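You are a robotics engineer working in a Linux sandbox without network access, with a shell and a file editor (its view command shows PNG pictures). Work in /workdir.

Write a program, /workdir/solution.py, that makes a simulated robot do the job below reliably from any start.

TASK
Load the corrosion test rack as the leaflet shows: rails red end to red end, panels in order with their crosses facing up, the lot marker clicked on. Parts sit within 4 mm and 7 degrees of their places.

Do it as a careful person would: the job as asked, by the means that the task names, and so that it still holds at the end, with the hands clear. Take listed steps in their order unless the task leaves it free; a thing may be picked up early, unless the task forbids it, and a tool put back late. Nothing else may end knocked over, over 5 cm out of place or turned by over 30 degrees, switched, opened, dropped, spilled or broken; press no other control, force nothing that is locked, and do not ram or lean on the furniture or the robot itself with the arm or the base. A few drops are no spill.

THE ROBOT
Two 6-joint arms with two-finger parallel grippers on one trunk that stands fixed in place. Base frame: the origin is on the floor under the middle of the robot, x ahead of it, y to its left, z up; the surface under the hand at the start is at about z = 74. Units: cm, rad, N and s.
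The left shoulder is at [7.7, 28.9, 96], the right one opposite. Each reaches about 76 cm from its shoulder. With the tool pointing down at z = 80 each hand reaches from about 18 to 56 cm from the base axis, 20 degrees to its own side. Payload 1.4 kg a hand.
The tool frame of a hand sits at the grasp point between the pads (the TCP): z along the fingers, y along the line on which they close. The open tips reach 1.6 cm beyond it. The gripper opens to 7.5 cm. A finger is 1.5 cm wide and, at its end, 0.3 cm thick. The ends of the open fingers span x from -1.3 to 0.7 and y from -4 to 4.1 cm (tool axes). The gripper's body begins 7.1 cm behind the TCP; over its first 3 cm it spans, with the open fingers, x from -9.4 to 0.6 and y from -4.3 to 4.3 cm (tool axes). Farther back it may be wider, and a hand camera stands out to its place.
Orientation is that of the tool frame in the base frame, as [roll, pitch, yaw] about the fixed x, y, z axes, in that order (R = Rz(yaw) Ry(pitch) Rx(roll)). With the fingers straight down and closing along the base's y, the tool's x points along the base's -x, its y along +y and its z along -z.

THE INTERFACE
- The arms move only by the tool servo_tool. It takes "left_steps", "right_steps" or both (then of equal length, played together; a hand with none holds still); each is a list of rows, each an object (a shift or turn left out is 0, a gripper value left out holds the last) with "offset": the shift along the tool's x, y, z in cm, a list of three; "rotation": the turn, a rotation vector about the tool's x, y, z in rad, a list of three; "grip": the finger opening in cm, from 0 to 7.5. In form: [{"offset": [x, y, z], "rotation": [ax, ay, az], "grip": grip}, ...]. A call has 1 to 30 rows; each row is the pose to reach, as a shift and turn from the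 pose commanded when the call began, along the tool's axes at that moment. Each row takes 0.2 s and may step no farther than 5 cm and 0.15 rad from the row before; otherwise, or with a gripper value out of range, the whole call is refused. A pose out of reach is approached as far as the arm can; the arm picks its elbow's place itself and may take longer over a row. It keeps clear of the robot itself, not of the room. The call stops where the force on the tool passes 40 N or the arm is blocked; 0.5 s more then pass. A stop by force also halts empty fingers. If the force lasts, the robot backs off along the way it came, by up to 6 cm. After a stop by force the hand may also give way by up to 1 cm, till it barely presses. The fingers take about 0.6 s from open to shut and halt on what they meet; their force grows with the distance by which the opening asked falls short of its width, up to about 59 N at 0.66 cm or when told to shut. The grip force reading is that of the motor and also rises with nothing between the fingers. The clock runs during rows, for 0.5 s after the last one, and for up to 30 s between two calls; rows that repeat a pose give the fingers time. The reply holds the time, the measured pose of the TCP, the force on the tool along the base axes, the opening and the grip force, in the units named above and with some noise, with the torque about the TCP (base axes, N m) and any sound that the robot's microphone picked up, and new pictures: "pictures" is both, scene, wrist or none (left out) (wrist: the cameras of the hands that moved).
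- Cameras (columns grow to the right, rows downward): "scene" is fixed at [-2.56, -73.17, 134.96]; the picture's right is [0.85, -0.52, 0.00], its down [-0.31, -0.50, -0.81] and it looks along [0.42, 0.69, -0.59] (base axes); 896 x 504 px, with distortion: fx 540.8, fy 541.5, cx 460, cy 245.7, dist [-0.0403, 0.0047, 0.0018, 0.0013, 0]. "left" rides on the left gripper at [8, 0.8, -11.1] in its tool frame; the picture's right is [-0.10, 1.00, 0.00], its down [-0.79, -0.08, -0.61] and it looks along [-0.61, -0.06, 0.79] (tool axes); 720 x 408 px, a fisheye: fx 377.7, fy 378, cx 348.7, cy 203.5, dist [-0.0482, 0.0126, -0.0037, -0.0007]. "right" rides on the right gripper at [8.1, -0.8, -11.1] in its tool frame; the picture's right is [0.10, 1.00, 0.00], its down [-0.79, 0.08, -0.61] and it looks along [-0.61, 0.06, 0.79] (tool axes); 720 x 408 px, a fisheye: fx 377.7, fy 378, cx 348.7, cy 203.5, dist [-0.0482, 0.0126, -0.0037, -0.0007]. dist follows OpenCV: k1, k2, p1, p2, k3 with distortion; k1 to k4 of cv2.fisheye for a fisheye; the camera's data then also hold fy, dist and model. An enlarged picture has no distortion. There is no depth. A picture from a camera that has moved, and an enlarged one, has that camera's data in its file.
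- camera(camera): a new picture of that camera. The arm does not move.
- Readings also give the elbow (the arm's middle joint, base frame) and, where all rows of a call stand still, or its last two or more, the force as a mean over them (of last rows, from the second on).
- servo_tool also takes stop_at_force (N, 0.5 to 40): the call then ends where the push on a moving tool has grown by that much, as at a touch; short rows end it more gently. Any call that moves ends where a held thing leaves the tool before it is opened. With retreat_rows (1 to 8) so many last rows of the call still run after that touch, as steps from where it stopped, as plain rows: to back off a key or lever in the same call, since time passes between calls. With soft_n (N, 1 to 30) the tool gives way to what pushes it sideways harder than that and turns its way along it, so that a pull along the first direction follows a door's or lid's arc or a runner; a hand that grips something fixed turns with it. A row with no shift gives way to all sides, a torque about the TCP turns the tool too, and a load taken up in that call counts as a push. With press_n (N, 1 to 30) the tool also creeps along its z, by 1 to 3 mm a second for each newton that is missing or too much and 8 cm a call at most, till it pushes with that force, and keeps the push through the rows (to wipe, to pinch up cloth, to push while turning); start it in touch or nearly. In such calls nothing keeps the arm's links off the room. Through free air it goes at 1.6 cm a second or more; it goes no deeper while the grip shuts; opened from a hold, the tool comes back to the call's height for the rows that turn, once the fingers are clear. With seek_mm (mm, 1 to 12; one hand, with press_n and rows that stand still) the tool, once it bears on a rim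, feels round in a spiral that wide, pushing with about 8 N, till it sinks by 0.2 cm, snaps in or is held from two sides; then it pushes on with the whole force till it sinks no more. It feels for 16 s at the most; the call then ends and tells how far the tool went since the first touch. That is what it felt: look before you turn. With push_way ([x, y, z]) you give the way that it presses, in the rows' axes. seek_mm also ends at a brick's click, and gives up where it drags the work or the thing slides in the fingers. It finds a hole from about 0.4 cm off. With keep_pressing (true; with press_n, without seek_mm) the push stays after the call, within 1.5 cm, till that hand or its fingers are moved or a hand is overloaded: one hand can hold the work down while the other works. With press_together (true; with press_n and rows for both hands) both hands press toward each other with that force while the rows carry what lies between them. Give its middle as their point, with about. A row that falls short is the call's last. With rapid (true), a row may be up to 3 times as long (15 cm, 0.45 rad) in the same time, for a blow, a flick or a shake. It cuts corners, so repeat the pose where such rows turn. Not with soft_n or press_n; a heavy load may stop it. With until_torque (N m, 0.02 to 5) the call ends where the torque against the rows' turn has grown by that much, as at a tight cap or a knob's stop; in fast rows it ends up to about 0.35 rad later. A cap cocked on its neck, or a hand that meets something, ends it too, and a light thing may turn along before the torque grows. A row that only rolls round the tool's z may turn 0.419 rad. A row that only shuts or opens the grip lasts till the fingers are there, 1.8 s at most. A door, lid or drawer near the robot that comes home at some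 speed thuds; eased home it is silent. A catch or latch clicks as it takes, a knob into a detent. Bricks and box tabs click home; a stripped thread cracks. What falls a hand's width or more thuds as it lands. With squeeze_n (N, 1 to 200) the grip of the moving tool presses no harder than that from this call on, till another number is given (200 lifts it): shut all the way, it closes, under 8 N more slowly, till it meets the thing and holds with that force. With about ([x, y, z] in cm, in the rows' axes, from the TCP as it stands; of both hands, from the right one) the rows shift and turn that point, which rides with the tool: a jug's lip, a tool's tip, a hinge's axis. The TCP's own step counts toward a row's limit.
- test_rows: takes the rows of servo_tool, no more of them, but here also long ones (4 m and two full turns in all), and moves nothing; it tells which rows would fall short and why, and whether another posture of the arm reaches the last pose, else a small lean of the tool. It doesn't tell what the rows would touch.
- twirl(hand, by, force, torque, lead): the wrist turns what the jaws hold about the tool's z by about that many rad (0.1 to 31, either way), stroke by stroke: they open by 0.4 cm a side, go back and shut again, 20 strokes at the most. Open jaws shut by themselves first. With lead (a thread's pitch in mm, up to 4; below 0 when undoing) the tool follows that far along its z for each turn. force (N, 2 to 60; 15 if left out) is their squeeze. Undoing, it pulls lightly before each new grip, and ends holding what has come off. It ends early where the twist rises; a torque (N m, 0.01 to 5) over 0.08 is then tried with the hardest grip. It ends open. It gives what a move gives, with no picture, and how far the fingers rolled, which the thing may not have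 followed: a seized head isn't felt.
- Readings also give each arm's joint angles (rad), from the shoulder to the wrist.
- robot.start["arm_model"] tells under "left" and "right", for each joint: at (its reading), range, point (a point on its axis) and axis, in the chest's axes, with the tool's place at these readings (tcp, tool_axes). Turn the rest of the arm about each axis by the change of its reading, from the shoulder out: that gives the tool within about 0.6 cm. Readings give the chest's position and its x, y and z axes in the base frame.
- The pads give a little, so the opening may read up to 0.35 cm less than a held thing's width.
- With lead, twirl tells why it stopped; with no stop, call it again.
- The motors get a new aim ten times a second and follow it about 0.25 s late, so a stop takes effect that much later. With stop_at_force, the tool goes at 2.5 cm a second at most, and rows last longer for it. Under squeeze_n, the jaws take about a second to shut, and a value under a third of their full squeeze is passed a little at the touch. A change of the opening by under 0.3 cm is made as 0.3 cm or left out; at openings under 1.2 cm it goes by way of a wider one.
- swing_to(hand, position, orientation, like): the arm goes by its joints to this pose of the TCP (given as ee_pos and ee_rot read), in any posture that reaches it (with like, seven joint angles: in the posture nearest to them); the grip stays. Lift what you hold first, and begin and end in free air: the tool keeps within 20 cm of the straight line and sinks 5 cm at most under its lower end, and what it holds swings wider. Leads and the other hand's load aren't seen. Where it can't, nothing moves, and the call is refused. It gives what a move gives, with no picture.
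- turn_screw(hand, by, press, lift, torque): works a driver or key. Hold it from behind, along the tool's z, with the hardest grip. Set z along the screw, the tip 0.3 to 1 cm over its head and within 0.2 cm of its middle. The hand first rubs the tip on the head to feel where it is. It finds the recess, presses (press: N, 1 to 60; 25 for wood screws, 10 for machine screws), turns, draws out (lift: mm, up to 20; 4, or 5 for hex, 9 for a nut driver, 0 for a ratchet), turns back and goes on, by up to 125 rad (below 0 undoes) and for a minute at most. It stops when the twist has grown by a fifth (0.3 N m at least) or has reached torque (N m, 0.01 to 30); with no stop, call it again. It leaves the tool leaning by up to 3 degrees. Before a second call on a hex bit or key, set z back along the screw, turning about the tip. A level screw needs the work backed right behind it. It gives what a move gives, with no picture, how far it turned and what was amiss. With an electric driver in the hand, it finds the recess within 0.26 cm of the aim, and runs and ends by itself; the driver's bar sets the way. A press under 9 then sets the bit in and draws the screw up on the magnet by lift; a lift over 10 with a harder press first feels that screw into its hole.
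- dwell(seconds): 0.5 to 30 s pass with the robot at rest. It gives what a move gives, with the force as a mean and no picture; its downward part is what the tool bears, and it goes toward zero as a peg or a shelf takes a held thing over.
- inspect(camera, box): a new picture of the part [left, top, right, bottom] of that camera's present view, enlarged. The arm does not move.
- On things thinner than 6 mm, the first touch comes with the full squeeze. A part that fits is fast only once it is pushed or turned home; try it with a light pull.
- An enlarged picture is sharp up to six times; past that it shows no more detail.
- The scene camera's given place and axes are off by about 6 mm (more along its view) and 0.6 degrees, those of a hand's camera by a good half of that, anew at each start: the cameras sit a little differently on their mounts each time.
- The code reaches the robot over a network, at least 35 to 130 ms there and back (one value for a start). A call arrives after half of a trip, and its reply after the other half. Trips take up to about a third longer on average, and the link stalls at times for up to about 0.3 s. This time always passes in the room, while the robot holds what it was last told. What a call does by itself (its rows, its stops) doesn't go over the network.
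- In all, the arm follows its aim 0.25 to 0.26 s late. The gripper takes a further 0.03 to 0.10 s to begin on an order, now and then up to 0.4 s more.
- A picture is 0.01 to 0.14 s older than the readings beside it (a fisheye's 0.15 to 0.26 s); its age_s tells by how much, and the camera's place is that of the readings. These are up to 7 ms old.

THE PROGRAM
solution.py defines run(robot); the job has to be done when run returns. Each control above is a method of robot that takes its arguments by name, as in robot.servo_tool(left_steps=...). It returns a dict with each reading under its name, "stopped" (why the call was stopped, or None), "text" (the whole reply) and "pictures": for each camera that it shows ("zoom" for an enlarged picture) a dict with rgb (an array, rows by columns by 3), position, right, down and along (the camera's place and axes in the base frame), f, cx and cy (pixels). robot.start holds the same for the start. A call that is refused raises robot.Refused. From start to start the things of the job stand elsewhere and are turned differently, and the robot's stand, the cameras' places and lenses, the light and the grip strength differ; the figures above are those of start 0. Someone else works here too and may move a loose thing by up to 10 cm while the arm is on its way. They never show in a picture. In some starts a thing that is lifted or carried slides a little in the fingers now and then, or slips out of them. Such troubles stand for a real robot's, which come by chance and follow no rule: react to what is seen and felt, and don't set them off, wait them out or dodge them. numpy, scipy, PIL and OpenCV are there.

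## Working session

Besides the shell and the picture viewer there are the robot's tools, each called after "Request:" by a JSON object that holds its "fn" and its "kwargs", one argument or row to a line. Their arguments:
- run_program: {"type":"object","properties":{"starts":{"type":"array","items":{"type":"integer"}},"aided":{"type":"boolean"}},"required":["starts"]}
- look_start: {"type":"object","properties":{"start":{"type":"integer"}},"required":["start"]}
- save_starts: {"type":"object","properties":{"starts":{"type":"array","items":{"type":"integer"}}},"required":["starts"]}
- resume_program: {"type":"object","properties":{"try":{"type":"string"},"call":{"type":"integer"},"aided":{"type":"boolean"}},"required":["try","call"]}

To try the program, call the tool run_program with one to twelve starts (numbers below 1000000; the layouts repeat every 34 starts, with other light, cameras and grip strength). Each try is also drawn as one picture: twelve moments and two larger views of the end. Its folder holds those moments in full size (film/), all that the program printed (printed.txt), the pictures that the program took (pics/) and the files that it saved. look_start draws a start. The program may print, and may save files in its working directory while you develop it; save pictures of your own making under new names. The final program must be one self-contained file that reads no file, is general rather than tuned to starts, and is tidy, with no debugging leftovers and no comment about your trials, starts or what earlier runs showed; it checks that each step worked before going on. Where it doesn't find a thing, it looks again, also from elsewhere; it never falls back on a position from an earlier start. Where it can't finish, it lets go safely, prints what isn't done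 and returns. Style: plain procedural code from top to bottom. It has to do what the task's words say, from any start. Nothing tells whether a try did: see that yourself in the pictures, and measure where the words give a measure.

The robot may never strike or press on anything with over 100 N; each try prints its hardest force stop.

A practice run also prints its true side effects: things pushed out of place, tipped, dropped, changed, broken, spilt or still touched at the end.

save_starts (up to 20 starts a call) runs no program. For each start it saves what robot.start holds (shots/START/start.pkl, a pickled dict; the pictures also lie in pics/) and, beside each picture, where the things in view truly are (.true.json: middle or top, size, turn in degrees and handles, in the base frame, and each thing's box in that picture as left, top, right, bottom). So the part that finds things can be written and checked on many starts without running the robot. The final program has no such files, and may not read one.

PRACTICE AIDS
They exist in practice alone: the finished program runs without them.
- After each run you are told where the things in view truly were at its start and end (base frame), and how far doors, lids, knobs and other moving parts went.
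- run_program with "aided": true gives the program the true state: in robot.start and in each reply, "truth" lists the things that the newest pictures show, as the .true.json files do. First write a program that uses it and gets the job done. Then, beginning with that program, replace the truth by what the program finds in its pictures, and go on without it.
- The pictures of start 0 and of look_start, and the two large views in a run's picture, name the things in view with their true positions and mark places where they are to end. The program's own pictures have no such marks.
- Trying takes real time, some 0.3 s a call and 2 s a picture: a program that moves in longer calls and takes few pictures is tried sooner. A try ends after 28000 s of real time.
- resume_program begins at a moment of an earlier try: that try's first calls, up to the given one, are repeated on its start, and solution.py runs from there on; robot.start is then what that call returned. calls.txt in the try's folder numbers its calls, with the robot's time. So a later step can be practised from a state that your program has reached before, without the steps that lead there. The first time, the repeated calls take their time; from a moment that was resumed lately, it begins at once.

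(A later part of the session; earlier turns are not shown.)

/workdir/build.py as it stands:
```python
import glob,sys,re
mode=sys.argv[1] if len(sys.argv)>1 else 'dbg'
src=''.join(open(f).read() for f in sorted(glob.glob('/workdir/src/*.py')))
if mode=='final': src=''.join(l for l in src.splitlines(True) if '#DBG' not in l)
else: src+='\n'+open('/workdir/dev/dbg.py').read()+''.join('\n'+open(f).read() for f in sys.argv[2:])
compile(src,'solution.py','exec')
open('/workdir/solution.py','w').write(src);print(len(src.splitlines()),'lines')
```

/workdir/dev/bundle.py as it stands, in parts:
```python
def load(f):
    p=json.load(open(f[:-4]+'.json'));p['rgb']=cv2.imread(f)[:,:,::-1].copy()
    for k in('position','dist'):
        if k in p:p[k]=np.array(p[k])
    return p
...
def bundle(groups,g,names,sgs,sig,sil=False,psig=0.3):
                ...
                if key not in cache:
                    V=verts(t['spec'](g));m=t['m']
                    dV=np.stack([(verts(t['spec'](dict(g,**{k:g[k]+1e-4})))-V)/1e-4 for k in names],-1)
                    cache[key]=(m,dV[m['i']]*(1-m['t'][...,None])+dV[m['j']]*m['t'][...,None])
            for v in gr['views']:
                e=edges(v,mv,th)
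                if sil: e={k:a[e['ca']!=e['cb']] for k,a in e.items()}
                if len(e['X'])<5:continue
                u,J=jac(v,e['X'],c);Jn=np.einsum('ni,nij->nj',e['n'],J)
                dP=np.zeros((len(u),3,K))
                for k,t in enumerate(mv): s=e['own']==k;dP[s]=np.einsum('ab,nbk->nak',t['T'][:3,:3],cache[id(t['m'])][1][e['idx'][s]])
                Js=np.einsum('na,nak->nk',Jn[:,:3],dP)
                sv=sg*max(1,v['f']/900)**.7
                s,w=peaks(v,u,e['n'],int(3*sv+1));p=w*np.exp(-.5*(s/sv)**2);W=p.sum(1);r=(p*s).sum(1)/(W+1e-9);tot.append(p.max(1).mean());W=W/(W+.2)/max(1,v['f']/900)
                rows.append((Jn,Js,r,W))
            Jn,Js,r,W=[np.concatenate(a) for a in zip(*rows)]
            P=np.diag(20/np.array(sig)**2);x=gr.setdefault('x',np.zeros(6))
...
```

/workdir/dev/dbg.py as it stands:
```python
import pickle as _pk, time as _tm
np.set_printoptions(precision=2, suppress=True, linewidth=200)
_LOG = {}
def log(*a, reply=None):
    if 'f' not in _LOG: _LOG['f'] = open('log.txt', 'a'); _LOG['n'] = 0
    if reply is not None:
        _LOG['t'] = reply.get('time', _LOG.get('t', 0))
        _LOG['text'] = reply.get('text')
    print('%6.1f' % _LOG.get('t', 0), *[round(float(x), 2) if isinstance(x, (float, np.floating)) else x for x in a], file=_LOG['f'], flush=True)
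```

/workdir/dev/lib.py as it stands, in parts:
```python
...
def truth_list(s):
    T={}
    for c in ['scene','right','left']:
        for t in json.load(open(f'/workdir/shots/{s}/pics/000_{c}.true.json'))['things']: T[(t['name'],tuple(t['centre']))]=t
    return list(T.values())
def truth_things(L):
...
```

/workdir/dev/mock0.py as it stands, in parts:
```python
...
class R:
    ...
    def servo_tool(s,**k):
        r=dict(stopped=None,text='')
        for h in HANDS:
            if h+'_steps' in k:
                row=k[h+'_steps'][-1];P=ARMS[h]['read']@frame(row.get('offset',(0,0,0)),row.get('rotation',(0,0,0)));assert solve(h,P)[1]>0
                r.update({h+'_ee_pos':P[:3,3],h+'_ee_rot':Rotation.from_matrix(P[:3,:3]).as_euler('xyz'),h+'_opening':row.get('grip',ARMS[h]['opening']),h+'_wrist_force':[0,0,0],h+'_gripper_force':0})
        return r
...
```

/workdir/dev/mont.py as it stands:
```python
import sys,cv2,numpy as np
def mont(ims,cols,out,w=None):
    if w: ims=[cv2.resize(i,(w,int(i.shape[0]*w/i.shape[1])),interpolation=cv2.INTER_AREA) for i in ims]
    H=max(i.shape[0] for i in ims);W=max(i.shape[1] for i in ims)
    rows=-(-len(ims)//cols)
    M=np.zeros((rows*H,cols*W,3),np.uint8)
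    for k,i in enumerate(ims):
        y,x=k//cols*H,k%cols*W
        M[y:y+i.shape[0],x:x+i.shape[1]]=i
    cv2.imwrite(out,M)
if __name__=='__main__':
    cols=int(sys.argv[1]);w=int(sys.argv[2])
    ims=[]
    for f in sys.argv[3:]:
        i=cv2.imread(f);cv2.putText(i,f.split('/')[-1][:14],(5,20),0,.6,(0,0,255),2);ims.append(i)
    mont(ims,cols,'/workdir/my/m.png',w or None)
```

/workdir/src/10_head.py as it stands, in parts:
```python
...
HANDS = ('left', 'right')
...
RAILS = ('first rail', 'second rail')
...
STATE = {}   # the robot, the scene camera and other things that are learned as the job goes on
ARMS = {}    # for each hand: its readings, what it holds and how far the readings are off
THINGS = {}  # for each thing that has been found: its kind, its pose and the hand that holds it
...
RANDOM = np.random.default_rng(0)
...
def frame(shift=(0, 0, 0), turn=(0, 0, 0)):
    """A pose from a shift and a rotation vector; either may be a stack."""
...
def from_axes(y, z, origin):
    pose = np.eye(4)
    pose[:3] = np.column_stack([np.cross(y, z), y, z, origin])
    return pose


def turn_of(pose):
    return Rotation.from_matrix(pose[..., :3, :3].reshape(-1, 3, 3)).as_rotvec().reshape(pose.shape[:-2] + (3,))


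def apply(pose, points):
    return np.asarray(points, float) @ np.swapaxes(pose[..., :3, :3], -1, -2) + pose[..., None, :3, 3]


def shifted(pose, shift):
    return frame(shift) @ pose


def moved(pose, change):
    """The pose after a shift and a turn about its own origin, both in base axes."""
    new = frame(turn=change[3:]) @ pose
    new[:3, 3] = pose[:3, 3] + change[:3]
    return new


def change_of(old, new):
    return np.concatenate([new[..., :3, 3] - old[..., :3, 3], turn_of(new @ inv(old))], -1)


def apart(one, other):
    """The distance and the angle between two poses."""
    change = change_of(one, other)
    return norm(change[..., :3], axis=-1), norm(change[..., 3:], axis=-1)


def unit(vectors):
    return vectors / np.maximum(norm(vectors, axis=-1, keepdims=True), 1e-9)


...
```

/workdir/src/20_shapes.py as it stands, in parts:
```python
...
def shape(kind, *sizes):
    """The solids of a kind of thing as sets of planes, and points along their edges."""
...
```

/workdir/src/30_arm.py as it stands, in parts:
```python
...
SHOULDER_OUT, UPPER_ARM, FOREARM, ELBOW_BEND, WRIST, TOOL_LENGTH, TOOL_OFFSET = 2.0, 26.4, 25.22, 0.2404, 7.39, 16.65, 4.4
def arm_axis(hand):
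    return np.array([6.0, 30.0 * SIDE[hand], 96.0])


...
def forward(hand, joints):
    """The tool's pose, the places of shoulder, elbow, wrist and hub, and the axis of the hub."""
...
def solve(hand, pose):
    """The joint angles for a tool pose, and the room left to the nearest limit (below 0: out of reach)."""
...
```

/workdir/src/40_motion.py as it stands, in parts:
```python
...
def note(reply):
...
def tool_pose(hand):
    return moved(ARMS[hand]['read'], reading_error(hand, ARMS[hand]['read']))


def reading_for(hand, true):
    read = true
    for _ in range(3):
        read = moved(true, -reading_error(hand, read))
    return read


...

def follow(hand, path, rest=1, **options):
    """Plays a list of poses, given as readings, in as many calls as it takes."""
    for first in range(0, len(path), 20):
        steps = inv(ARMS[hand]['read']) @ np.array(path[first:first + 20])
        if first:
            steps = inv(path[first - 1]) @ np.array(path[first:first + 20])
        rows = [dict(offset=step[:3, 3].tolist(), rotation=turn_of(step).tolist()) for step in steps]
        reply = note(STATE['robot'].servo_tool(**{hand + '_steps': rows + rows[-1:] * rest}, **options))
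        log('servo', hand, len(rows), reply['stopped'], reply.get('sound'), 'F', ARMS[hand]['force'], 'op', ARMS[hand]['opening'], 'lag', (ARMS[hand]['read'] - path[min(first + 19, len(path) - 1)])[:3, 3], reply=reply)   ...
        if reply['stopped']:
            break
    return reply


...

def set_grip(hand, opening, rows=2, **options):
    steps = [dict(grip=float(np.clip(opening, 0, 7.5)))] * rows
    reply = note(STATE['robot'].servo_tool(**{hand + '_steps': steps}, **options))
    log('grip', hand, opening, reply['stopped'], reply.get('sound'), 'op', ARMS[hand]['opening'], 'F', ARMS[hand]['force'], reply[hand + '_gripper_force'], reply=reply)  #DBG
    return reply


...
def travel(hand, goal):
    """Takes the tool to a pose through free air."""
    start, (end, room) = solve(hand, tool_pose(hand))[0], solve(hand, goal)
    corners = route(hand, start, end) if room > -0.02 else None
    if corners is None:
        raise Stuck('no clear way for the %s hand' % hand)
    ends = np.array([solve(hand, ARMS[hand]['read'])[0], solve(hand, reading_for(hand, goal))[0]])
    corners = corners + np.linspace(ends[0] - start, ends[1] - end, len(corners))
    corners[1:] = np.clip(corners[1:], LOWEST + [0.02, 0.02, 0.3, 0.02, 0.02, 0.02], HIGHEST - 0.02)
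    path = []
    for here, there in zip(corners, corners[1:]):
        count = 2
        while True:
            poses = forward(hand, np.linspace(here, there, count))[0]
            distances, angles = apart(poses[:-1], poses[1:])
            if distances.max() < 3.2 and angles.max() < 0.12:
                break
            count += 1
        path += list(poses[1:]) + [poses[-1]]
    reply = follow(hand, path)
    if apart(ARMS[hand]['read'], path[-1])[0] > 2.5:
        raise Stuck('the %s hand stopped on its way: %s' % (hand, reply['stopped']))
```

```bash
cd /workdir; for d in $(ls -d runs/* | tail -2); do grep -A0 RES $d/log.txt | cut -c1-700; done
```

```text
  12.8 RES direct ['0.14/0.1', '0.19/0.2', '0.07/0.0', '0.23/0.2'] descent [ 0.05  0.07 -0.06] [-0.06  0.07  0.03]
--
  20.1 RES direct ['0.29/0.3', '0.17/0.3', '0.13/0.1', '0.10/0.4'] descent [-0.13 -0.   -0.28] [-0.17 -0.19  0.14]
--
  27.8 RES direct ['0.42/0.2', '0.06/0.2', '0.07/0.2', '0.04/0.4'] descent [-0.02 -0.06 -0.06] [-0.    0.2   0.05]
--
  37.8 RES back ['0.26/0.4', '0.11/0.3', '0.09/0.1', '0.13/0.3'] descent [-0.14  0.03 -0.02] [-0.23 -0.09  0.08]
--
  47.4 RES back ['0.19/0.3', '0.08/0.2', '0.21/0.1', '0.16/0.2'] descent [ 0.03 -0.02 -0.08] [-0.11  0.05 -0.02]
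--
  57.2 RES back ['0.27/0.5', '0.20/0.1', '0.05/0.1', '0.05/0.2'] descent [ 0.01 -0.06 -0.06] [-0.11  0.11 -0.04]
--
  70.3 RES wiggle ['0.17/0.4', '0.29/0.1', '0.21/0.1', '0.08/0.1'] descent [ 0.17  0.1  -0.1 ] [-0.11  0.   -0.  ]
--
  82.9 RES wiggle ['0.13/0.4', '0.09/0.3', '0.14/0.2', '0.17/0.3'] descent [-0.03  0.21 -0.09] [-0.11  0.05 -0.02]
--
  96.3 RES wiggle ['0.40/0.4', '0.15/0.3', '0.07/0.3', '0.22/0.1'] descent [ 0.25 -0.08  0.05] [-0.11  0.15  0.07]
--
 106.1 RES direct ['0.33/0.2', '0.06/0.2', '0.18/0.4', '0.07/0.3'] descent [-0.01 -0.02 -0.13] [ 0.18 -0.11 -0.  ]
--
 113.8 RES direct ['0.20/0.3', '0.12/0.2', '0.14/0.3', '0.11/0.2'] descent [ 0.03  0.14 -0.17] [-0.   -0.06 -0.11]
--
 121.0 RES direct ['0.16/0.3', '0.07/0.2', '0.10/0.3', '0.14/0.3'] descent [ 0.2  -0.02 -0.07] [-0.07  0.06  0.23]
--
 130.7 RES back ['0.26/0.2', '0.17/0.2', '0.10/0.2', '0.14/0.3'] descent [-0.03 -0.08 -0.08] [ 0.  0. -0.]
--
 140.3 RES back ['0.25/0.4', '0.08/0.0', '0.06/0.0', '0.09/0.1'] descent [0.11 0.1  0.02] [-0.   -0.   -0.11]
--
 150.3 RES back ['0.32/0.3', '0.08/0.3', '0.15/0.4', '0.15/0.4'] descent [-0.01 -0.1   0.04] [-0.11  0.06 -0.  ]
--
 163.8 RES wiggle ['0.62/0.3', '0.14/0.1', '0.12/0.1', '0.26/0.2'] descent [-0.02 -0.13 -0.18] [ 0.06 -0.   -0.  ]
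--
 176.8 RES wiggle ['0.28/0.6', '0.21/0.2', '0.23/0.3', '0.11/0.2'] descent [ 0.12  0.   -0.1 ] [0.   0.   0.11]
--
 189.7 RES wiggle ['0.22/0.3', '0.14/0.4', '0.08/0.3', '0.09/0.1'] descent [-0.12 -0.03 -0.19] [ 0.07 -0.11 -0.11]
--
 198.2 RES push 0 [ 37.43 -42.81  77.89] [-1.9  0.7  0.8] None
--
 199.4 RES push 1 [ 37.41 -42.84  77.65] [ 0.9 -0.6  1.3] None
--
 200.6 RES push 2 [ 37.39 -42.85  77.34] [ 0.5 -0.2  1.4] None
--
 201.8 RES push 3 [ 37.41 -42.93  76.97] [-0.4 -0.7  0.2] None
--
 202.9 RES push 4 [ 37.4  -42.9   76.81] [ 0.3 -0.1  2.1] None
--
 204.1 RES push 5 [ 37.4  -42.9   76.71] [-0.5  0.8  9.4] None
--
 205.3 RES push 6 [ 37.36 -42.97  76.67] [-0.2  0.1 14.3] None
--
 206.4 RES push 7 [ 37.35 -42.89  76.6 ] [ 0.5  0.7 20. ] None
--
 207.6 RES push 8 [ 37.2  -42.92  76.53] [ 2.3  0.2 25.1] None
--
 208.8 RES push 9 [ 37.06 -42.87  76.4 ] [ 1.3  0.8 28.7] None
--
 210.0 RES push 10 [ 36.96 -42.83  76.21] [ 1.7  1.6 29.1] None
--
 211.2 RES push 11 [ 36.89 -42.8   76.06] [ 2.8 -0.2 33.1] None
 211.2 RES time: 211.2
--
 211.2 RES ['stopped', 'text', 'time', 'left_ee_pos', 'left_ee_rot', 'left_wrist_force', 'left_mean force', 'left_wrist_torque', 'left_opening', 'left_gripper_force', 'left_joint angles', 'left_elbow', 'right_ee_pos', 'right_ee_rot', 'right_wrist_force', 'right_mean force', 'right_wrist_torque', 'right_opening', 'right_gripper_force', 'right_joint angles', 'right_elbow', "right joints allow a turn about the tool's z of", 'chest position', 'chest axes', 'truth', 'pictures']
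--
 215.6 RES stop 3 [ 37.46 -42.95  77.58] [-4.6  2.3  1.2] stopped in row 6 (right hand): the force on the tool changed by as much as was asked; the commanded pose now lies on the row's line, as far along as the tool got
--
 219.5 RES stop 8 [ 37.47 -43.03  76.81] [-1.5  2.   2.8] None
  12.3 RES direct ['0.09/0.2', '0.12/0.4', '0.13/0.2', '0.05/0.3'] descent [ 0.09  0.04 -0.05] [-0.17 -0.05  0.2 ]
--
  19.6 RES direct ['0.18/0.4', '0.04/0.2', '0.07/0.3', '0.08/0.2'] descent [-0.03  0.03 -0.04] [-0.17 -0.07  0.15]
--
  27.5 RES direct ['0.23/0.5', '0.15/0.2', '0.13/0.1', '0.07/0.3'] descent [ 0.03 -0.06 -0.1 ] [-0.23  0.15  0.07]
--
  37.5 RES back ['0.30/0.2', '0.05/0.2', '0.18/0.3', '0.06/0.3'] descent [ 0.04 -0.02  0.09] [-0.12  0.15  0.07]
--
  47.2 RES back ['0.26/0.4', '0.09/0.2', '0.19/0.3', '0.13/0.3'] descent [-0.03  0.03 -0.07] [-0.11  0.05 -0.02]
--
  57.1 RES back ['0.20/0.3', '0.10/0.3', '0.12/0.3', '0.08/0.2'] descent [ 0.   -0.03 -0.  ] [-0.23 -0.02  0.13]
--
  70.2 RES wiggle ['0.19/0.4', '0.10/0.0', '0.08/0.1', '0.06/0.2'] descent [-0.01  0.11  0.02] [ 0.06  0.22 -0.08]
--
  82.8 RES wiggle ['0.21/0.5', '0.15/0.3', '0.09/0.3', '0.16/0.2'] descent [ 0.05  0.05 -0.15] [-0.23 -0.17  0.2 ]
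--
  96.1 RES wiggle ['0.16/0.4', '0.14/0.2', '0.17/0.2', '0.16/0.1'] descent [0.1  0.09 0.03] [-0.    0.12  0.15]
--
 106.0 RES direct ['0.20/0.2', '0.10/0.3', '0.07/0.4', '0.10/0.3'] descent [ 0.06 -0.03 -0.08] [-0.17  0.11  0.12]
--
 113.8 RES direct ['0.20/0.4', '0.12/0.1', '0.09/0.3', '0.14/0.2'] descent [ 0.   -0.06 -0.05] [ 0.13 -0.11 -0.  ]
--
 121.1 RES direct ['0.16/0.3', '0.14/0.2', '0.18/0.2', '0.18/0.2'] descent [ 0.09  0.15 -0.04] [-0.11  0.11 -0.  ]
--
 131.0 RES back ['0.09/0.2', '0.11/0.2', '0.08/0.2', '0.13/0.2'] descent [0.14 0.06 0.07] [-0.  0.  0.]
--
 140.6 RES back ['0.18/0.2', '0.15/0.1', '0.10/0.2', '0.13/0.2'] descent [ 0.04 -0.01  0.02] [-0.11 -0.   -0.  ]
--
 150.7 RES back ['0.05/0.3', '0.08/0.2', '0.08/0.2', '0.09/0.4'] descent [-0.03 -0.12  0.11] [-0.   -0.06 -0.  ]
--
 164.2 RES wiggle ['0.16/0.3', '0.22/0.2', '0.06/0.2', '0.05/0.2'] descent [-0.07 -0.04 -0.16] [ 0.13 -0.06 -0.  ]
--
 177.3 RES wiggle ['0.22/0.5', '0.12/0.2', '0.11/0.2', '0.14/0.3'] descent [-0.01  0.08 -0.26] [ 0.17 -0.06  0.  ]
--
 190.3 RES wiggle ['0.11/0.2', '0.09/0.2', '0.08/0.2', '0.15/0.1'] descent [ 0.17  0.08 -0.09] [-0.3  -0.17  0.17]
--
 198.6 RES push 0 [ 37.41 -42.92  78.12] [-0.1 -0.9  1.6] None
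--
 199.8 RES push 1 [ 37.41 -42.94  77.83] [-0.6 -0.4  0.7] None
--
 201.0 RES push 2 [ 37.39 -42.95  77.52] [-0.4 -0.6  1.1] None
--
 202.2 RES push 3 [ 37.41 -42.99  77.18] [-0.1  0.1  0.9] None
--
 203.6 RES push 4 [ 37.45 -42.96  76.84] [-0.9  0.   1.8] None
--
 204.7 RES push 5 [ 37.44 -42.98  76.7 ] [-2.1  0.1  6.5] None
--
 205.9 RES push 6 [ 37.41 -42.97  76.65] [ 5.  -1.7 10.6] None
--
 207.1 RES push 7 [ 37.37 -43.    76.6 ] [-1.7  1.2 16.5] None
--
 208.3 RES push 8 [ 37.35 -42.97  76.53] [ 2.  -0.5 22.2] None
--
 209.5 RES push 9 [ 37.21 -43.01  76.46] [-0.3  1.3 26.5] None
--
 210.6 RES push 10 [ 37.03 -42.93  76.22] [-0.2  0.9 29.6] None
--
 211.8 RES push 11 [ 36.94 -42.89  76.04] [-0.8  1.8 30.6] None
 211.8 RES time: 211.8
--
 211.8 RES ['stopped', 'text', 'time', 'left_ee_pos', 'left_ee_rot', 'left_wrist_force', 'left_mean force', 'left_wrist_torque', 'left_opening', 'left_gripper_force', 'left_joint angles', 'left_elbow', 'right_ee_pos', 'right_ee_rot', 'right_wrist_force', 'right_mean force', 'right_wrist_torque', 'right_opening', 'right_gripper_force', 'right_joint angles', 'right_elbow', "right joints allow a turn about the tool's z of", 'chest position', 'chest axes', 'truth', 'pictures']
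--
 216.5 RES stop 3 [ 37.48 -42.99  77.14] [ 2.2 -0.8 -1.6] stopped in row 7 (right hand): the force on the tool changed by as much as was asked; the commanded pose now lies on the row's line, as far along as the tool got
--
 220.5 RES stop 8 [ 37.53 -42.91  76.75] [-1.7  0.7  1.8] stopped in row 11 (right hand): the force on the tool changed by as much as was asked; the commanded pose now lies on the row's line, as far along as the tool got
```

```bash
cd /workdir; cat > dev/x2.py <<'E'
def init(robot):
    STATE['robot']=robot
    for h in HANDS: ARMS[h]=dict(normal=np.eye(22),sum=np.zeros(22),model=np.zeros(22),fix=np.eye(4),rest=np.zeros(6))
    note(robot.start)
def run(robot):
    init(robot);h='right'
    down=lambda p,yaw,tilt=0: frame(p,tilt*X)@frame(turn=yaw*Z)@np.diag([-1.,1,-1,1])
    travel('left',down((20,55,98),1.0))
    G=down((46,-30,88),0);travel(h,G);C=[G.copy()]
    def go(offs,tag):
        rows=[dict(offset=(C[0][:3,:3].T@np.array(o,float)).tolist()) for o in offs]
        note(robot.servo_tool(right_steps=rows));C[0]=shifted(C[0],offs[-1])
        log('RES',tag,'err mm',10*(ARMS[h]['read']-C[0])[:3,3],'dq mrad',np.round(1000*(solve(h,ARMS[h]['read'])[0]-solve(h,C[0])[0]),0))
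    for k in range(3):go([(0,0,0)]*3,'hold')
    for k in range(2):note(robot.dwell(seconds=3));log('RES dwell',10*(ARMS[h]['read']-C[0])[:3,3])
    for k in range(5):go([(0,.4,.5),(0,.8,1),(0,.8,1),(0,.4,.5),(0,0,0),(0,0,0)],'outback')
    for k in range(8):go([(0,.05,0)]*2,'y+.5mm')
    for k in range(6):go([(0,-.05,0)]*2,'y-.5mm')
    for k in range(8):go([(.05,0,0)]*2,'x+.5mm')
    for k in range(6):go([(0,0,-.1*i) for i in range(1,6)]+[(0,0,-.5)],'z-5mm')
E
python3 build.py dbg dev/x2.py
```

```text
546 lines
```

Request:
{"fn": "run_program", "kwargs": {
  "starts": [14]
}}

```text
start 14: the program ran to its end; ended at 59 s after 40 calls; force stops 0; side effects: none; picture: runs/009_start14/film.png
truly, at the start (base frame, cm): panel rack base middle [46.5, -14.0, 77.4], turned -90.0 degrees; slotted rail middle [37.0, -14.0, 76.7], turned -90.0 degrees; slotted rail middle [56.0, -14.0, 76.7], turned 90.0 degrees; zinc plated test panel middle [47.5, -41.0, 78.9], turned 180.0 degrees; copper plated test panel middle [54.5, 5.0, 78.9], turned 0.0 degrees; black oxide test panel middle [54.5, -33.0, 78.9], turned 180.0 degrees; blue painted test panel middle [47.5, 13.0, 78.9], turned 180.0 degrees; yellow painted test panel middle [40.5, -33.0, 78.9], turned 0.0 degrees; green painted test panel middle [40.5, 5.0, 78.9], turned 180.0 degrees; lot marker middle [37.8, -44.7, 76.1], turned -10.0 degrees; corrosion test kit board middle [44.5, -14.0, 75.3], turned -90.0 degrees; red banana plug middle [55.2, 24.5, 74.6], turned -90.0 degrees; red banana plug middle [55.2, 28.5, 74.6], turned -90.0 degrees
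truly, at the end (base frame, cm): panel rack base middle [46.5, -14.0, 77.4], turned -90.0 degrees; slotted rail middle [37.0, -14.0, 76.7], turned -90.0 degrees; slotted rail middle [56.0, -14.0, 76.7], turned 90.0 degrees; zinc plated test panel middle [47.5, -41.0, 78.9], turned 180.0 degrees; copper plated test panel middle [54.5, 5.0, 78.9], turned 0.0 degrees; black oxide test panel middle [54.5, -33.0, 78.9], turned 180.0 degrees; blue painted test panel middle [47.5, 13.0, 78.9], turned 180.0 degrees; yellow painted test panel middle [40.5, -33.0, 78.9], turned 0.0 degrees; green painted test panel middle [40.5, 5.0, 78.9], turned 180.0 degrees; lot marker middle [37.8, -44.7, 76.1], turned -10.0 degrees; corrosion test kit board middle [44.5, -14.0, 75.3], turned -90.0 degrees; black banana plug middle [55.2, -52.5, 74.6], turned -90.0 degrees; black banana plug middle [55.2, -56.5, 74.6], turned -90.0 degrees; leaflet middle [74.5, -16.9, 87.3], turned -97.0 degrees; green banana plug middle [55.2, -61.0, 74.6], turned -90.0 degrees; black test lead middle [70.6, -54.5, 74.3]
```

```bash
cd /workdir; for d in $(ls -d runs/* | tail -1); do grep RES $d/log.txt | cut -c1-200; done
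```

```text
   7.8 RES hold err mm [-1.  -0.9  2.8] dq mrad [-1. -6. -1.  7.  2. -2.]
   7.8 RES hold err mm [-1.  -0.9  2.7] dq mrad [-1. -6. -0.  6.  2. -2.]
   7.8 RES hold err mm [-1.  -0.9  2.7] dq mrad [-1. -6. -0.  6.  2. -2.]
   7.8 RES dwell [-1.1 -0.9  2.6]
   7.8 RES dwell [-1.1 -0.9  2.5]
   7.8 RES outback err mm [ 0.8 -0.1  1.5] dq mrad [  0.   3. -10.   8.   2.   0.]
   7.8 RES outback err mm [0.6 0.6 0.7] dq mrad [  2.   4. -10.   8.   2.   3.]
   7.8 RES outback err mm [ 0.2 -0.4  0.8] dq mrad [-0.  0. -4.  3.  2. -1.]
   7.8 RES outback err mm [ 0.1 -0.1 -0.1] dq mrad [ 0.  3. -4.  3.  2.  0.]
   7.8 RES outback err mm [0.2 0.1 0.2] dq mrad [ 1.  1. -2.  1.  2.  0.]
   7.8 RES y+.5mm err mm [ 0.1 -0.5  0.2] dq mrad [-1.  0. -1.  1.  2.  1.]
   7.8 RES y+.5mm err mm [ 0.2 -0.2  0.5] dq mrad [ 0.  1. -3.  2.  2. -0.]
   7.8 RES y+.5mm err mm [-0.5 -0.  -0.2] dq mrad [ 1.  0.  1.  1.  2. -1.]
   7.8 RES y+.5mm err mm [-0.5 -0.1 -0.3] dq mrad [ 1.  0.  1.  1.  2. -1.]
   7.8 RES y+.5mm err mm [-0.5 -0.6 -0.3] dq mrad [-1.  0.  1.  1.  2. -2.]
   7.8 RES y+.5mm err mm [-0.5 -0.5 -0.1] dq mrad [-0.  0.  1.  1.  2. -4.]
   7.8 RES y+.5mm err mm [-0.5 -0.8 -0.1] dq mrad [-1.  0.  1.  1.  2. -4.]
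   7.8 RES y+.5mm err mm [-1.   0.3 -0.6] dq mrad [ 2.  0.  2.  1.  2. -2.]
   7.8 RES y-.5mm err mm [-1.1  0.1 -0.7] dq mrad [ 1. -0.  4.  0.  2. -1.]
   7.8 RES y-.5mm err mm [-1.1  0.6 -0.7] dq mrad [2. 0. 4. 0. 2. 1.]
   7.8 RES y-.5mm err mm [-1.  -0.3 -0.5] dq mrad [ 0. -1.  4. -0.  3. -0.]
   7.8 RES y-.5mm err mm [-0.9 -0.2 -0.6] dq mrad [ 0. -0.  3. -0.  3.  2.]
   7.8 RES y-.5mm err mm [-0.9  0.3 -0.6] dq mrad [ 1. -0.  3. -0.  3.  3.]
   7.8 RES y-.5mm err mm [-0.9 -0.3 -0.6] dq mrad [ 0. -0.  3. -0.  3.  2.]
   7.8 RES x+.5mm err mm [-0.7 -0.1 -0.6] dq mrad [ 1. -2.  5. -3.  3.  0.]
   7.8 RES x+.5mm err mm [ 0.8 -0.1  0.6] dq mrad [ 0.  1. -4.  1.  2.  1.]
   7.8 RES x+.5mm err mm [ 0.2  0.  -0.2] dq mrad [ 1.  1. -1. -0.  2.  1.]
   7.8 RES x+.5mm err mm [-0.1  0.5 -0.5] dq mrad [ 2. -0.  2. -2.  2.  0.]
   7.8 RES x+.5mm err mm [ 0.5  0.  -0.2] dq mrad [ 1.  0.  0. -2.  2.  1.]
   7.8 RES x+.5mm err mm [0.3 0.  0.3] dq mrad [ 1. -2.  2. -3.  2.  1.]
   7.8 RES x+.5mm err mm [-0.2 -0.1  0.3] dq mrad [ 0. -3.  4. -3.  2.  1.]
   7.8 RES x+.5mm err mm [-0.4 -0.1  0. ] dq mrad [ 0. -4.  7. -5.  2.  1.]
   7.8 RES z-5mm err mm [-0.6  0.4  1.7] dq mrad [ 2. -4. -0.  4.  2.  0.]
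   7.8 RES z-5mm err mm [ 0.4 -0.1  0.5] dq mrad [ 0.  1. -4.  3.  2.  1.]
   7.8 RES z-5mm err mm [-0.8 -0.2  0.8] dq mrad [ 0. -4.  4.  0.  2.  1.]
   7.8 RES z-5mm err mm [-0.6  0.  -0.2] dq mrad [ 1. -0.  2.  1.  2.  1.]
   7.8 RES z-5mm err mm [-0.7 -0.5  1.1] dq mrad [-1. -2. -1.  5.  2.  0.]
   7.8 RES z-5mm err mm [0.  0.1 0.6] dq mrad [ 1. -1. -1.  2.  2. -1.]
```

```bash
cd /workdir; python3 - <<'E'
s=open('src/40_motion.py').read()
a=s.index('def follow(');b=s.index('def set_grip(')
s=s[:a]+'''def follow(hand, path, free=True, **options):
    """Plays a list of poses, given as readings, and keeps track of the pose that is commanded."""
    arm = ARMS[hand]
    for first in range(0, len(path), 20):
        part = np.array(path[first:first + 20])
        rows = [dict(offset=step[:3, 3].tolist(), rotation=turn_of(step).tolist()) for step in inv(arm['order']) @ part]
        reply = note(STATE['robot'].servo_tool(**{hand + '_steps': rows + rows[-1:]}, **options))
        log('  servo', hand, len(rows), reply['stopped'], reply.get('sound', ''), 'F', arm['force'], 'op', arm['opening'], 'lag', (arm['read'] - part[-1])[:3, 3], reply=reply)  #DBG
        if reply['stopped']:
            passed = np.array([pose for a, b in zip([arm['order'], *part], part) for pose in line(a, b, 0.05)])
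            distances, angles = apart(passed, arm['read'])
            nearest = (distances + 10 * angles).argmin()
            arm['order'] = passed[nearest] if distances[nearest] < 0.6 and angles[nearest] < 0.03 else arm['read']
            return reply
        arm['order'] = part[-1]
    if free:
        take_up_lag(hand, 0.08)
    return reply


def take_up_lag(hand, share):
    arm = ARMS[hand]
    arm['order'] = moved(arm['order'], share * change_of(arm['order'], arm['read']))


def line(start, goal, step=1.5):
    change = change_of(start, goal)
    count = int(max(1, np.ceil(norm(change[:3]) / step), np.ceil(norm(change[3:]) / min(0.08, step / 10))))
    return [moved(start, change * (k + 1) / count) for k in range(count)]


def move_line(hand, goal, step=1.5, **options):
    return follow(hand, line(ARMS[hand]['order'], reading_for(hand, goal), step), **options)


'''+s[b:]
s=s.replace("solve(hand, ARMS[hand]['read'])[0], solve(hand, reading_for","solve(hand, ARMS[hand]['order'])[0], solve(hand, reading_for")
open('src/40_motion.py','w').write(s)
E
cat > src/50_vision.py <<'E'


# ---------------------------------------------------------------- fitting the model to pictures

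def given_pose(picture):
    left, _, right = np.linalg.svd(np.array([picture['right'], picture['down'], picture['along']]).T)
    pose = frame(picture['position'])
    pose[:3, :3] = left @ right
    return pose


def robot_bodies():
    """The robot as it hides things from a camera."""
    bodies = [dict(shape=shape('chest'), pose=np.eye(4))]
    for hand in HANDS:
        tool, opening = tool_pose(hand), round(ARMS[hand]['opening'], 1)
        bodies += [dict(shape=shape(kind, opening), pose=tool) for kind in ('fingers', 'palm')]
        joints = [arm_axis(hand) - 10 * Z, *forward(hand, solve(hand, tool)[0])[1][:4], apply(tool, [(-TOOL_OFFSET, 0, -12)])[0]]
        for a, b, length, radius in zip(joints, joints[1:], (10, 26, 25, 7, 5), (5, 5, 4.5, 4.5, 3.5)):
            way = unit(b - a)
            bodies.append(dict(shape=shape('link', length, radius), pose=from_axes(unit(np.cross(way, (1, 2, 3))), way, a)))
    return bodies


def make_view(picture, pose):
    rgb = np.ascontiguousarray(picture['rgb'])
    zoomed = not picture.get('model')
    return dict(rgb=rgb, smooth=cv2.GaussianBlur(rgb.astype(np.float32), (0, 0), 0.7), size=np.array(rgb.shape[1::-1]),
                focal=np.array([picture['f'], picture.get('fy', picture['f'])]),
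                centre=np.array([picture['cx'], picture['cy']]) - 0.5 * zoomed,
                dist=np.zeros(5) if zoomed else np.array(picture['dist'], float),
                fisheye=picture.get('model') == 'fisheye', pose=pose, robot=robot_bodies(), maps={})


def project(view, points):
    """The pixels of points; those that the lens cannot show land far outside the picture."""
    x, y, z = np.moveaxis((points - view['pose'][:3, 3]) @ view['pose'][:3, :3], -1, 0)
    k, radius = view['dist'], np.maximum(np.hypot(x, y), 1e-9)
    angle = np.arctan2(radius, z)
    if view['fisheye']:
        scale = angle * np.polyval([*k[::-1], 1], angle ** 2) / radius
        x, y = x * scale, y * scale
    else:
        x, y = x / np.maximum(z, 1e-3), y / np.maximum(z, 1e-3)
        r2 = x * x + y * y
        scale = np.polyval([k[4], k[1], k[0], 1], r2)
        x, y = x * scale + 2 * k[2] * x * y + k[3] * (r2 + 2 * x * x), y * scale + k[2] * (r2 + 2 * y * y) + 2 * k[3] * x * y
    pixels = np.stack([x, y], -1) * view['focal'] + view['centre']
    pixels[angle > (0.9 if k.any() and not view['fisheye'] else 1.3)] = -1e4
    return pixels


def rays_of(view, pixels):
    flat = (np.asarray(pixels, float) - view['centre']) / view['focal']
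    undistort = cv2.fisheye.undistortPoints if view['fisheye'] else cv2.undistortPoints
    flat = undistort(flat.reshape(-1, 1, 2), np.eye(3), view['dist'])[:, 0]
    return unit(np.column_stack([flat, np.ones(len(flat))])) @ view['pose'][:3, :3].T


def inside(view, pixels, rim=3):
    return ((pixels > rim) & (pixels < view['size'] - 1 - rim)).all(-1)


def sample(image, pixels):
    columns = np.clip(np.rint(pixels[..., 0]), 0, image.shape[1] - 1).astype(int)
    return image[np.clip(np.rint(pixels[..., 1]), 0, image.shape[0] - 1).astype(int), columns]


def cast(origin, rays, bodies):
    """For each ray the first hit: its depth, the normal and paint there, and the number of the body."""
    depth, normal = np.full(len(rays), 1e9), np.zeros((len(rays), 3))
    paint, owner = np.full(len(rays), '', 'U6'), np.full(len(rays), -1)
    for number, body in enumerate(bodies):
        turn = body['pose'][:3, :3]
        start, ways = (origin - body['pose'][:3, 3]) @ turn, rays @ turn
        for solid in body['shape']['solids']:
            middle, planes = solid['middle'] - start, solid['planes']
            along = ways @ middle
            near = np.nonzero((middle @ middle - along * along < solid['radius'] ** 2) & (along > -solid['radius']))[0]
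            if len(near):
                slope = ways[near] @ planes[:, :3].T
                cross = -(planes[:, 3] + planes[:, :3] @ start) / np.where(np.abs(slope) < 1e-9, 1e-9, slope)
                entry = np.where(slope <= -1e-9, cross, -1e9)
                face, entry = entry.argmax(1), entry.max(1)
                hit = (entry < np.where(slope > -1e-9, cross, 1e9).min(1)) & (entry > 0) & (entry < depth[near])
                near = near[hit]
                depth[near], normal[near], paint[near], owner[near] = entry[hit], planes[face[hit], :3] @ turn.T, solid['paint'], number
    return depth, normal, paint, owner


def scene_of(view, movers=(), without=()):
    """All bodies in a view, beginning with the movers."""
    left_out = [id(body) for body in (*movers, *without)]
    return list(movers) + [body for body in list(THINGS.values()) + view['robot'] if id(body) not in left_out]


def visible_edges(view, movers, without=()):
    """Points on the movers' edges that show in a view, the edges' normals in the picture, and their owners."""
    origin, bodies, focal = view['pose'][:3, 3], scene_of(view, movers, without), view['focal'][0]
    points = np.vstack([apply(body['pose'], body['shape']['points']) for body in movers])
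    ways = np.vstack([body['shape']['ways'] @ body['pose'][:3, :3].T for body in movers])
    owners = np.concatenate([np.full(len(body['shape']['points']), k) for k, body in enumerate(movers)])
    rays, depth = unit(points - origin), norm(points - origin, axis=1)
    aside = np.cross(rays, ways)
    keep = np.nonzero(inside(view, project(view, points)) & (norm(aside, axis=1) > 0.15))[0]
    if len(keep) > 2500:
        keep = keep[RANDOM.uniform(size=len(keep)) < np.maximum(focal / depth[keep] / 15, 2500 / len(keep))]
    keep = keep[cast(origin, rays[keep], bodies)[0] > depth[keep] - 0.03]
    a, b = (cast(origin, unit(rays[keep] + s * unit(aside[keep]) / focal), bodies) for s in (1.5, -1.5))
    differs = (a[2] != b[2]) | ((a[1] * b[1]).sum(1) < 0.85) | (np.abs(a[0] - b[0]) > 0.5 + depth[keep] * 15 / focal)
    keep = keep[differs & (np.minimum(a[0], b[0]) > depth[keep] * (1 - 8 / focal) - 0.1)]
    along = unit(project(view, points[keep] + 0.01 * ways[keep]) - project(view, points[keep]))
    return points[keep], along[:, ::-1] * [-1, 1], owners[keep]


def edge_map(view, blur):
    """How near each pixel is to an edge, for twelve directions of the edge's normal."""
    if blur not in view['maps']:
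        light = np.log(cv2.GaussianBlur(view['smooth'], (0, 0), max(0.5, blur / 4)) + 40)
        gx, gy = cv2.Sobel(light, cv2.CV_32F, 1, 0) / 8, cv2.Sobel(light, cv2.CV_32F, 0, 1) / 8
        xx, xy, yy = (np.einsum('ijk,ijk->ij', a, b) for a, b in ((gx, gx), (gx, gy), (gy, gy)))
        shrink, layers = max(1, int(blur // 2)), []
        if shrink > 2:
            xx, xy, yy = (cv2.resize(a, None, fx=0.5, fy=0.5, interpolation=cv2.INTER_AREA) for a in (xx, xy, yy))
        for angle in np.arange(12) * np.pi / 12:
            across = (xx + yy) / 2 + (xx - yy) * float(np.cos(2 * angle) / 2) + xy * float(np.sin(2 * angle))
            edge = np.maximum(np.sqrt(np.abs(across)) - 2.5 * np.sqrt(np.abs(xx + yy - across)), 0) ** 2
            edge = cv2.resize(edge / (edge + 0.0004), (view['size'] // shrink).tolist(), interpolation=cv2.INTER_AREA)
            layers.append(cv2.GaussianBlur(edge, (0, 0), blur / shrink))
        view['maps'][blur] = np.array(layers)
    return view['maps'][blur]


def edge_score(view, blur, pixels, normals):
    layers = edge_map(view, blur)
    limit = np.array(layers.shape[:0:-1])
    cells = np.clip((pixels + 0.5) * (limit / view['size']), 0, limit - 1).astype(int)
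    return layers[np.rint(np.arctan2(normals[..., 1], normals[..., 0]) * 12 / np.pi).astype(int) % 12, cells[..., 1], cells[..., 0]]


def edge_peaks(view, pixels, normals, reach):
    """Along each normal: where the picture's edges lie, and how clear they are."""
    steps, profile = np.arange(-reach - 2, reach + 3), 0
    for aside in range(-2, 3):
        spots = ((pixels + aside * normals[:, ::-1] * [-1, 1])[:, None] + steps[:, None] * normals[:, None]).astype(np.float32)
        profile = profile + cv2.remap(view['smooth'], spots, None, cv2.INTER_LINEAR, borderMode=cv2.BORDER_REPLICATE) / 5
    slope = norm(profile[:, 2:] - profile[:, :-2], axis=2)
    before, here, after = slope[:, :-2], slope[:, 1:-1], slope[:, 2:]
    contrast, peak = (here / (profile[:, 2:-2].mean(2) + 40)) ** 2, (here > before) & (here >= after)
    places = steps[2:-2] + peak * 0.5 * (before - after) / np.minimum(before - 2 * here + after, -1e-6)
    return places, peak * contrast / (contrast + 0.0036)


def pixel_motion(view, points, pivot):
    """The pixels of points, and how they move with a shift and a turn about the pivot."""
    pixels = project(view, points)
    by_shift = np.stack([(project(view, points + 1e-3 * axis) - pixels) / 1e-3 for axis in (X, Y, Z)], -1)
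    return pixels, np.concatenate([by_shift, np.cross((points - pivot)[:, None], by_shift)], -1)


def about(pivot, change):
    return moved(frame(pivot), change) @ frame(-pivot)


def coarse_search(view, points, normals, pivot, doubt):
    """The likeliest change within the doubt, from random tries on ever sharper edge maps."""
    some = RANDOM.permutation(len(points))[:400]
    pixels, motion = pixel_motion(view, points[some], pivot)
    across = np.einsum('ni,nij->nj', normals[some], motion)
    spread = np.sqrt(np.einsum('ni,ij,nj->n', across, doubt, across).mean())
    tries = RANDOM.multivariate_normal(np.zeros(6), doubt, int(np.clip(250 * spread, 500, 5000)))
    tries[0] = 0
    for blur in (12, 8, 5, 3, 2):
        if blur < max(0.8 * spread, 2.5):
            spots = pixels + (tries @ motion.reshape(-1, 6).T).reshape(len(tries), -1, 2)
            cost = np.einsum('ni,ij,nj->n', tries, inv(doubt), tries)
            best = tries[np.argsort(-edge_score(view, blur, spots, normals[some]).mean(1) * (1 - 0.004 * cost))[:40]]
            near = inv(across.T @ across / len(some) / (0.35 * blur) ** 2 + 4 * inv(doubt))
            tries = np.vstack([best, np.repeat(best, 40, 0) + RANDOM.multivariate_normal(np.zeros(6), (near + near.T) / 2, 1600)])
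    return tries[0]


def fit(views, movers, pivot, doubt, search=True, without=()):
    """The motion that lays the movers' edges on those in the views.

    Also gives, for each mover, the share of its edges that were found and how many points showed,
    and the doubt (a covariance of shift and turn about the pivot) that is left."""
    change, counts, found = np.zeros(6), np.zeros(len(movers)), np.zeros(len(movers))
    seen = [(view, *visible_edges(view, movers, without)) for view in views]
    seen = [entry for entry in seen if len(entry[1]) > 5]
    if not seen:
        return np.eye(4), found, counts, doubt
    if search:
        change = coarse_search(*seen[0][:3], pivot, doubt)
    for width in (3, 2, 1.4, 1):
        terms = []
        for view, points, normals, owners in seen:
            pixels, motion = pixel_motion(view, apply(about(pivot, change), points), pivot + change[:3])
            reach = width * (1 if view['dist'].any() else np.sqrt(width))
            terms.append((np.einsum('ni,nij->nj', normals, motion), *edge_peaks(view, pixels, normals, int(3 * reach + 1)), reach, owners))
        step = np.zeros(6)
        for _ in range(4):
            normal, found = 15 * inv(doubt), np.zeros(len(movers))
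            pull = -normal @ change
            for across, places, clarity, reach, owners in terms:
                match = clarity * np.exp(-0.5 * ((places - (across @ step)[:, None]) / reach) ** 2)
                total = match.sum(1)
                normal = normal + across.T * (total / (total + 0.2)) @ across
                pull = pull + across.T @ ((match * places).sum(1) / (total + 0.2))
                found += np.bincount(owners, match.max(1), len(movers))
            step = np.linalg.solve(normal, pull)
        change = change + step
    counts = sum(np.bincount(entry[3], minlength=len(movers)) for entry in seen)
    return about(pivot, change), found / np.maximum(counts, 1), counts, 15 * inv(normal)


def doubt_of(shifts, turns, axes=np.eye(4)):
    """A covariance of shift and turn, from deviations along the axes of a pose."""
    turn = np.kron(np.eye(2), axes[:3, :3])
    return turn @ np.diag(np.concatenate([shifts * np.ones(3), turns * np.ones(3)]) ** 2) @ turn.T
E
cat >> dev/lib.py <<'E'
def log(*a,**k): pass
def setup(st):
    ARMS.clear();THINGS.clear()
    for h in HANDS: ARMS[h]=dict(normal=np.eye(22),sum=np.zeros(22),model=np.zeros(22),fix=np.eye(4),rest=np.zeros(6))
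    note(st)
def load_truth(s):
    W=truth_things(truth_list(s))
    for t in W.values():t['shape']=shape(t['kind'])
    return W
def draw(v,movers=None,col=(0,255,0),scale=1):
    im=cv2.resize(v['rgb'][:,:,::-1],None,fx=scale,fy=scale,interpolation=cv2.INTER_CUBIC);p=visible_edges(v,movers or list(THINGS.values()))[0]
    for u in (project(v,p)+.5)*scale-.5: cv2.circle(im,(int(u[0]*16+.5),int(u[1]*16+.5)),14,col,-1,cv2.LINE_AA,4)
    return im
def loadpic(f):
    p=json.load(open(f[:-4]+'.json'));p['rgb']=cv2.imread(f)[:,:,::-1].copy();return p
E
cat > dev/t5.py <<'E'
exec(open('/workdir/dev/lib.py').read())
OUT=[];t0=time.time()
for s in range(34):
    st=pickle.load(open(f'shots/{s}/start.pkl','rb'));setup(st);THINGS.update(load_truth(s));line_=[]
    for c in('scene','left','right'):
        v=make_view(st['pictures'][c],given_pose(st['pictures'][c]));mv=[t for n,t in THINGS.items() if n!='leaflet']
        D=doubt_of(.7,.012) if c=='scene' else doubt_of(.6,.04)
        for k in range(2):
            d,f,n,_=fit([v],mv,v['pose'][:3,3],D/(1+8*k));v['pose']=inv(d)@v['pose']
        sc=(f*n).sum()/max(1,n.sum());line_.append('%s %.2f/%d'%(c[0],sc,n.sum()))
        if sc>.4:
            px=np.stack(np.meshgrid(np.arange(4,v['size'][0]-4,2),np.arange(4,v['size'][1]-4,2)),-1);r=rays_of(v,px.reshape(-1,2));dep,nor,paint,own=cast(v['pose'][:3,3],r,scene_of(v))
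            names=list(THINGS);lab=np.array([names[o] if p=='coat' else (p+('R' if names[o] in RAILS else '') if 0<=o<len(names) else p) for p,o in zip(paint,own)],'U8')
            hit=v['pose'][:3,3]+r*((74-v['pose'][2,3])/r[:,2])[:,None];b=apply(inv(THINGS['board']['pose']),hit);lab[(own<0)&(b[:,0]>-16)&(b[:,0]<19)&(abs(b[:,1])<38)]='table'
            for l in set(lab)-{''}:
                m=cv2.erode((lab==l).reshape(px.shape[:2]).astype(np.uint8),np.ones((2,2) if c=='scene' else (3,3)))>0
                col=sample(v['smooth'],px[m])
                if len(col)>6:OUT.append((s,c,l,col[RANDOM.permutation(len(col))[:200]]))
    print(s,*line_,end=' | ')
print(time.time()-t0);pickle.dump(OUT,open('my/cols.pkl','wb'))
E
python3 dev/t5.py
```

```text
0 s 0.76/1425 l 0.79/1721 r 0.71/1910 | 1 s 0.73/1552 l 0.73/913 r 0.67/1411 | 2 s 0.71/1464 l 0.78/904 r 0.74/1894 | 3 s 0.77/1289 l 0.72/1431 r 0.73/1350 | 4 s 0.77/1755 l 0.76/1878 r 0.76/1910 | 5 s 0.67/1086 l 0.72/1822 r 0.72/2031 | 6 s 0.75/1461 l 0.76/1500 r 0.72/1623 | 7 s 0.75/1695 l 0.70/1893 r 0.73/1799 | 8 s 0.76/1098 l 0.71/877 r 0.79/1194 | 9 s 0.71/1402 l 0.77/1720 r 0.69/1904 | 10 s 0.78/1465 l 0.72/1740 r 0.72/1482 | 11 s 0.79/1500 l 0.79/1681 r 0.72/1717 | 12 s 0.81/1639 l 0.74/1794 r 0.70/2033 | 13 s 0.73/1005 l 0.00/0 r 0.74/2069 | 14 s 0.70/1345 l 0.67/1666 r 0.72/1683 | 15 s 0.74/1101 l 0.76/986 r 0.75/1838 | 16 s 0.73/1221 l 0.74/887 r 0.69/1220 | 17 s 0.73/1805 l 0.74/1839 r 0.77/1692 | 18 s 0.73/1606 l 0.76/1519 r 0.73/915 | 19 s 0.71/1447 l 0.76/891 r 0.72/1772 | 20 s 0.77/1048 l 0.75/1616 r 0.72/1289 | 21 s 0.75/1324 l 0.75/907 r 0.69/1733 | 22 s 0.71/1322 l 0.69/1828 r 0.72/2110 | 23 s 0.72/993 l 0.74/1465 r 0.74/1354 | 24 s 0.77/1360 l 0.76/1172 r 0.69/906 | 25 s 0.74/1071 l 0.71/1507 r 0.70/1668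 | 26 s 0.77/1350 l 0.70/1907 r 0.75/1832 | 27 s 0.71/1196 l 0.73/1398 r 0.74/1971 | 28 s 0.77/1446 l 0.70/1529 r 0.73/1356 | 29 s 0.65/1010 l 0.75/1869 r 0.75/1980 | 30 s 0.73/886 l 0.74/1435 r 0.73/1051 | 31 s 0.72/999 l 0.76/1856 r 0.70/1485 | 32 s 0.71/1522 l 0.74/1360 r 0.72/1657 | 33 s 0.72/1215 l 0.75/1429 r 0.70/1733 | 54.51056742668152
```

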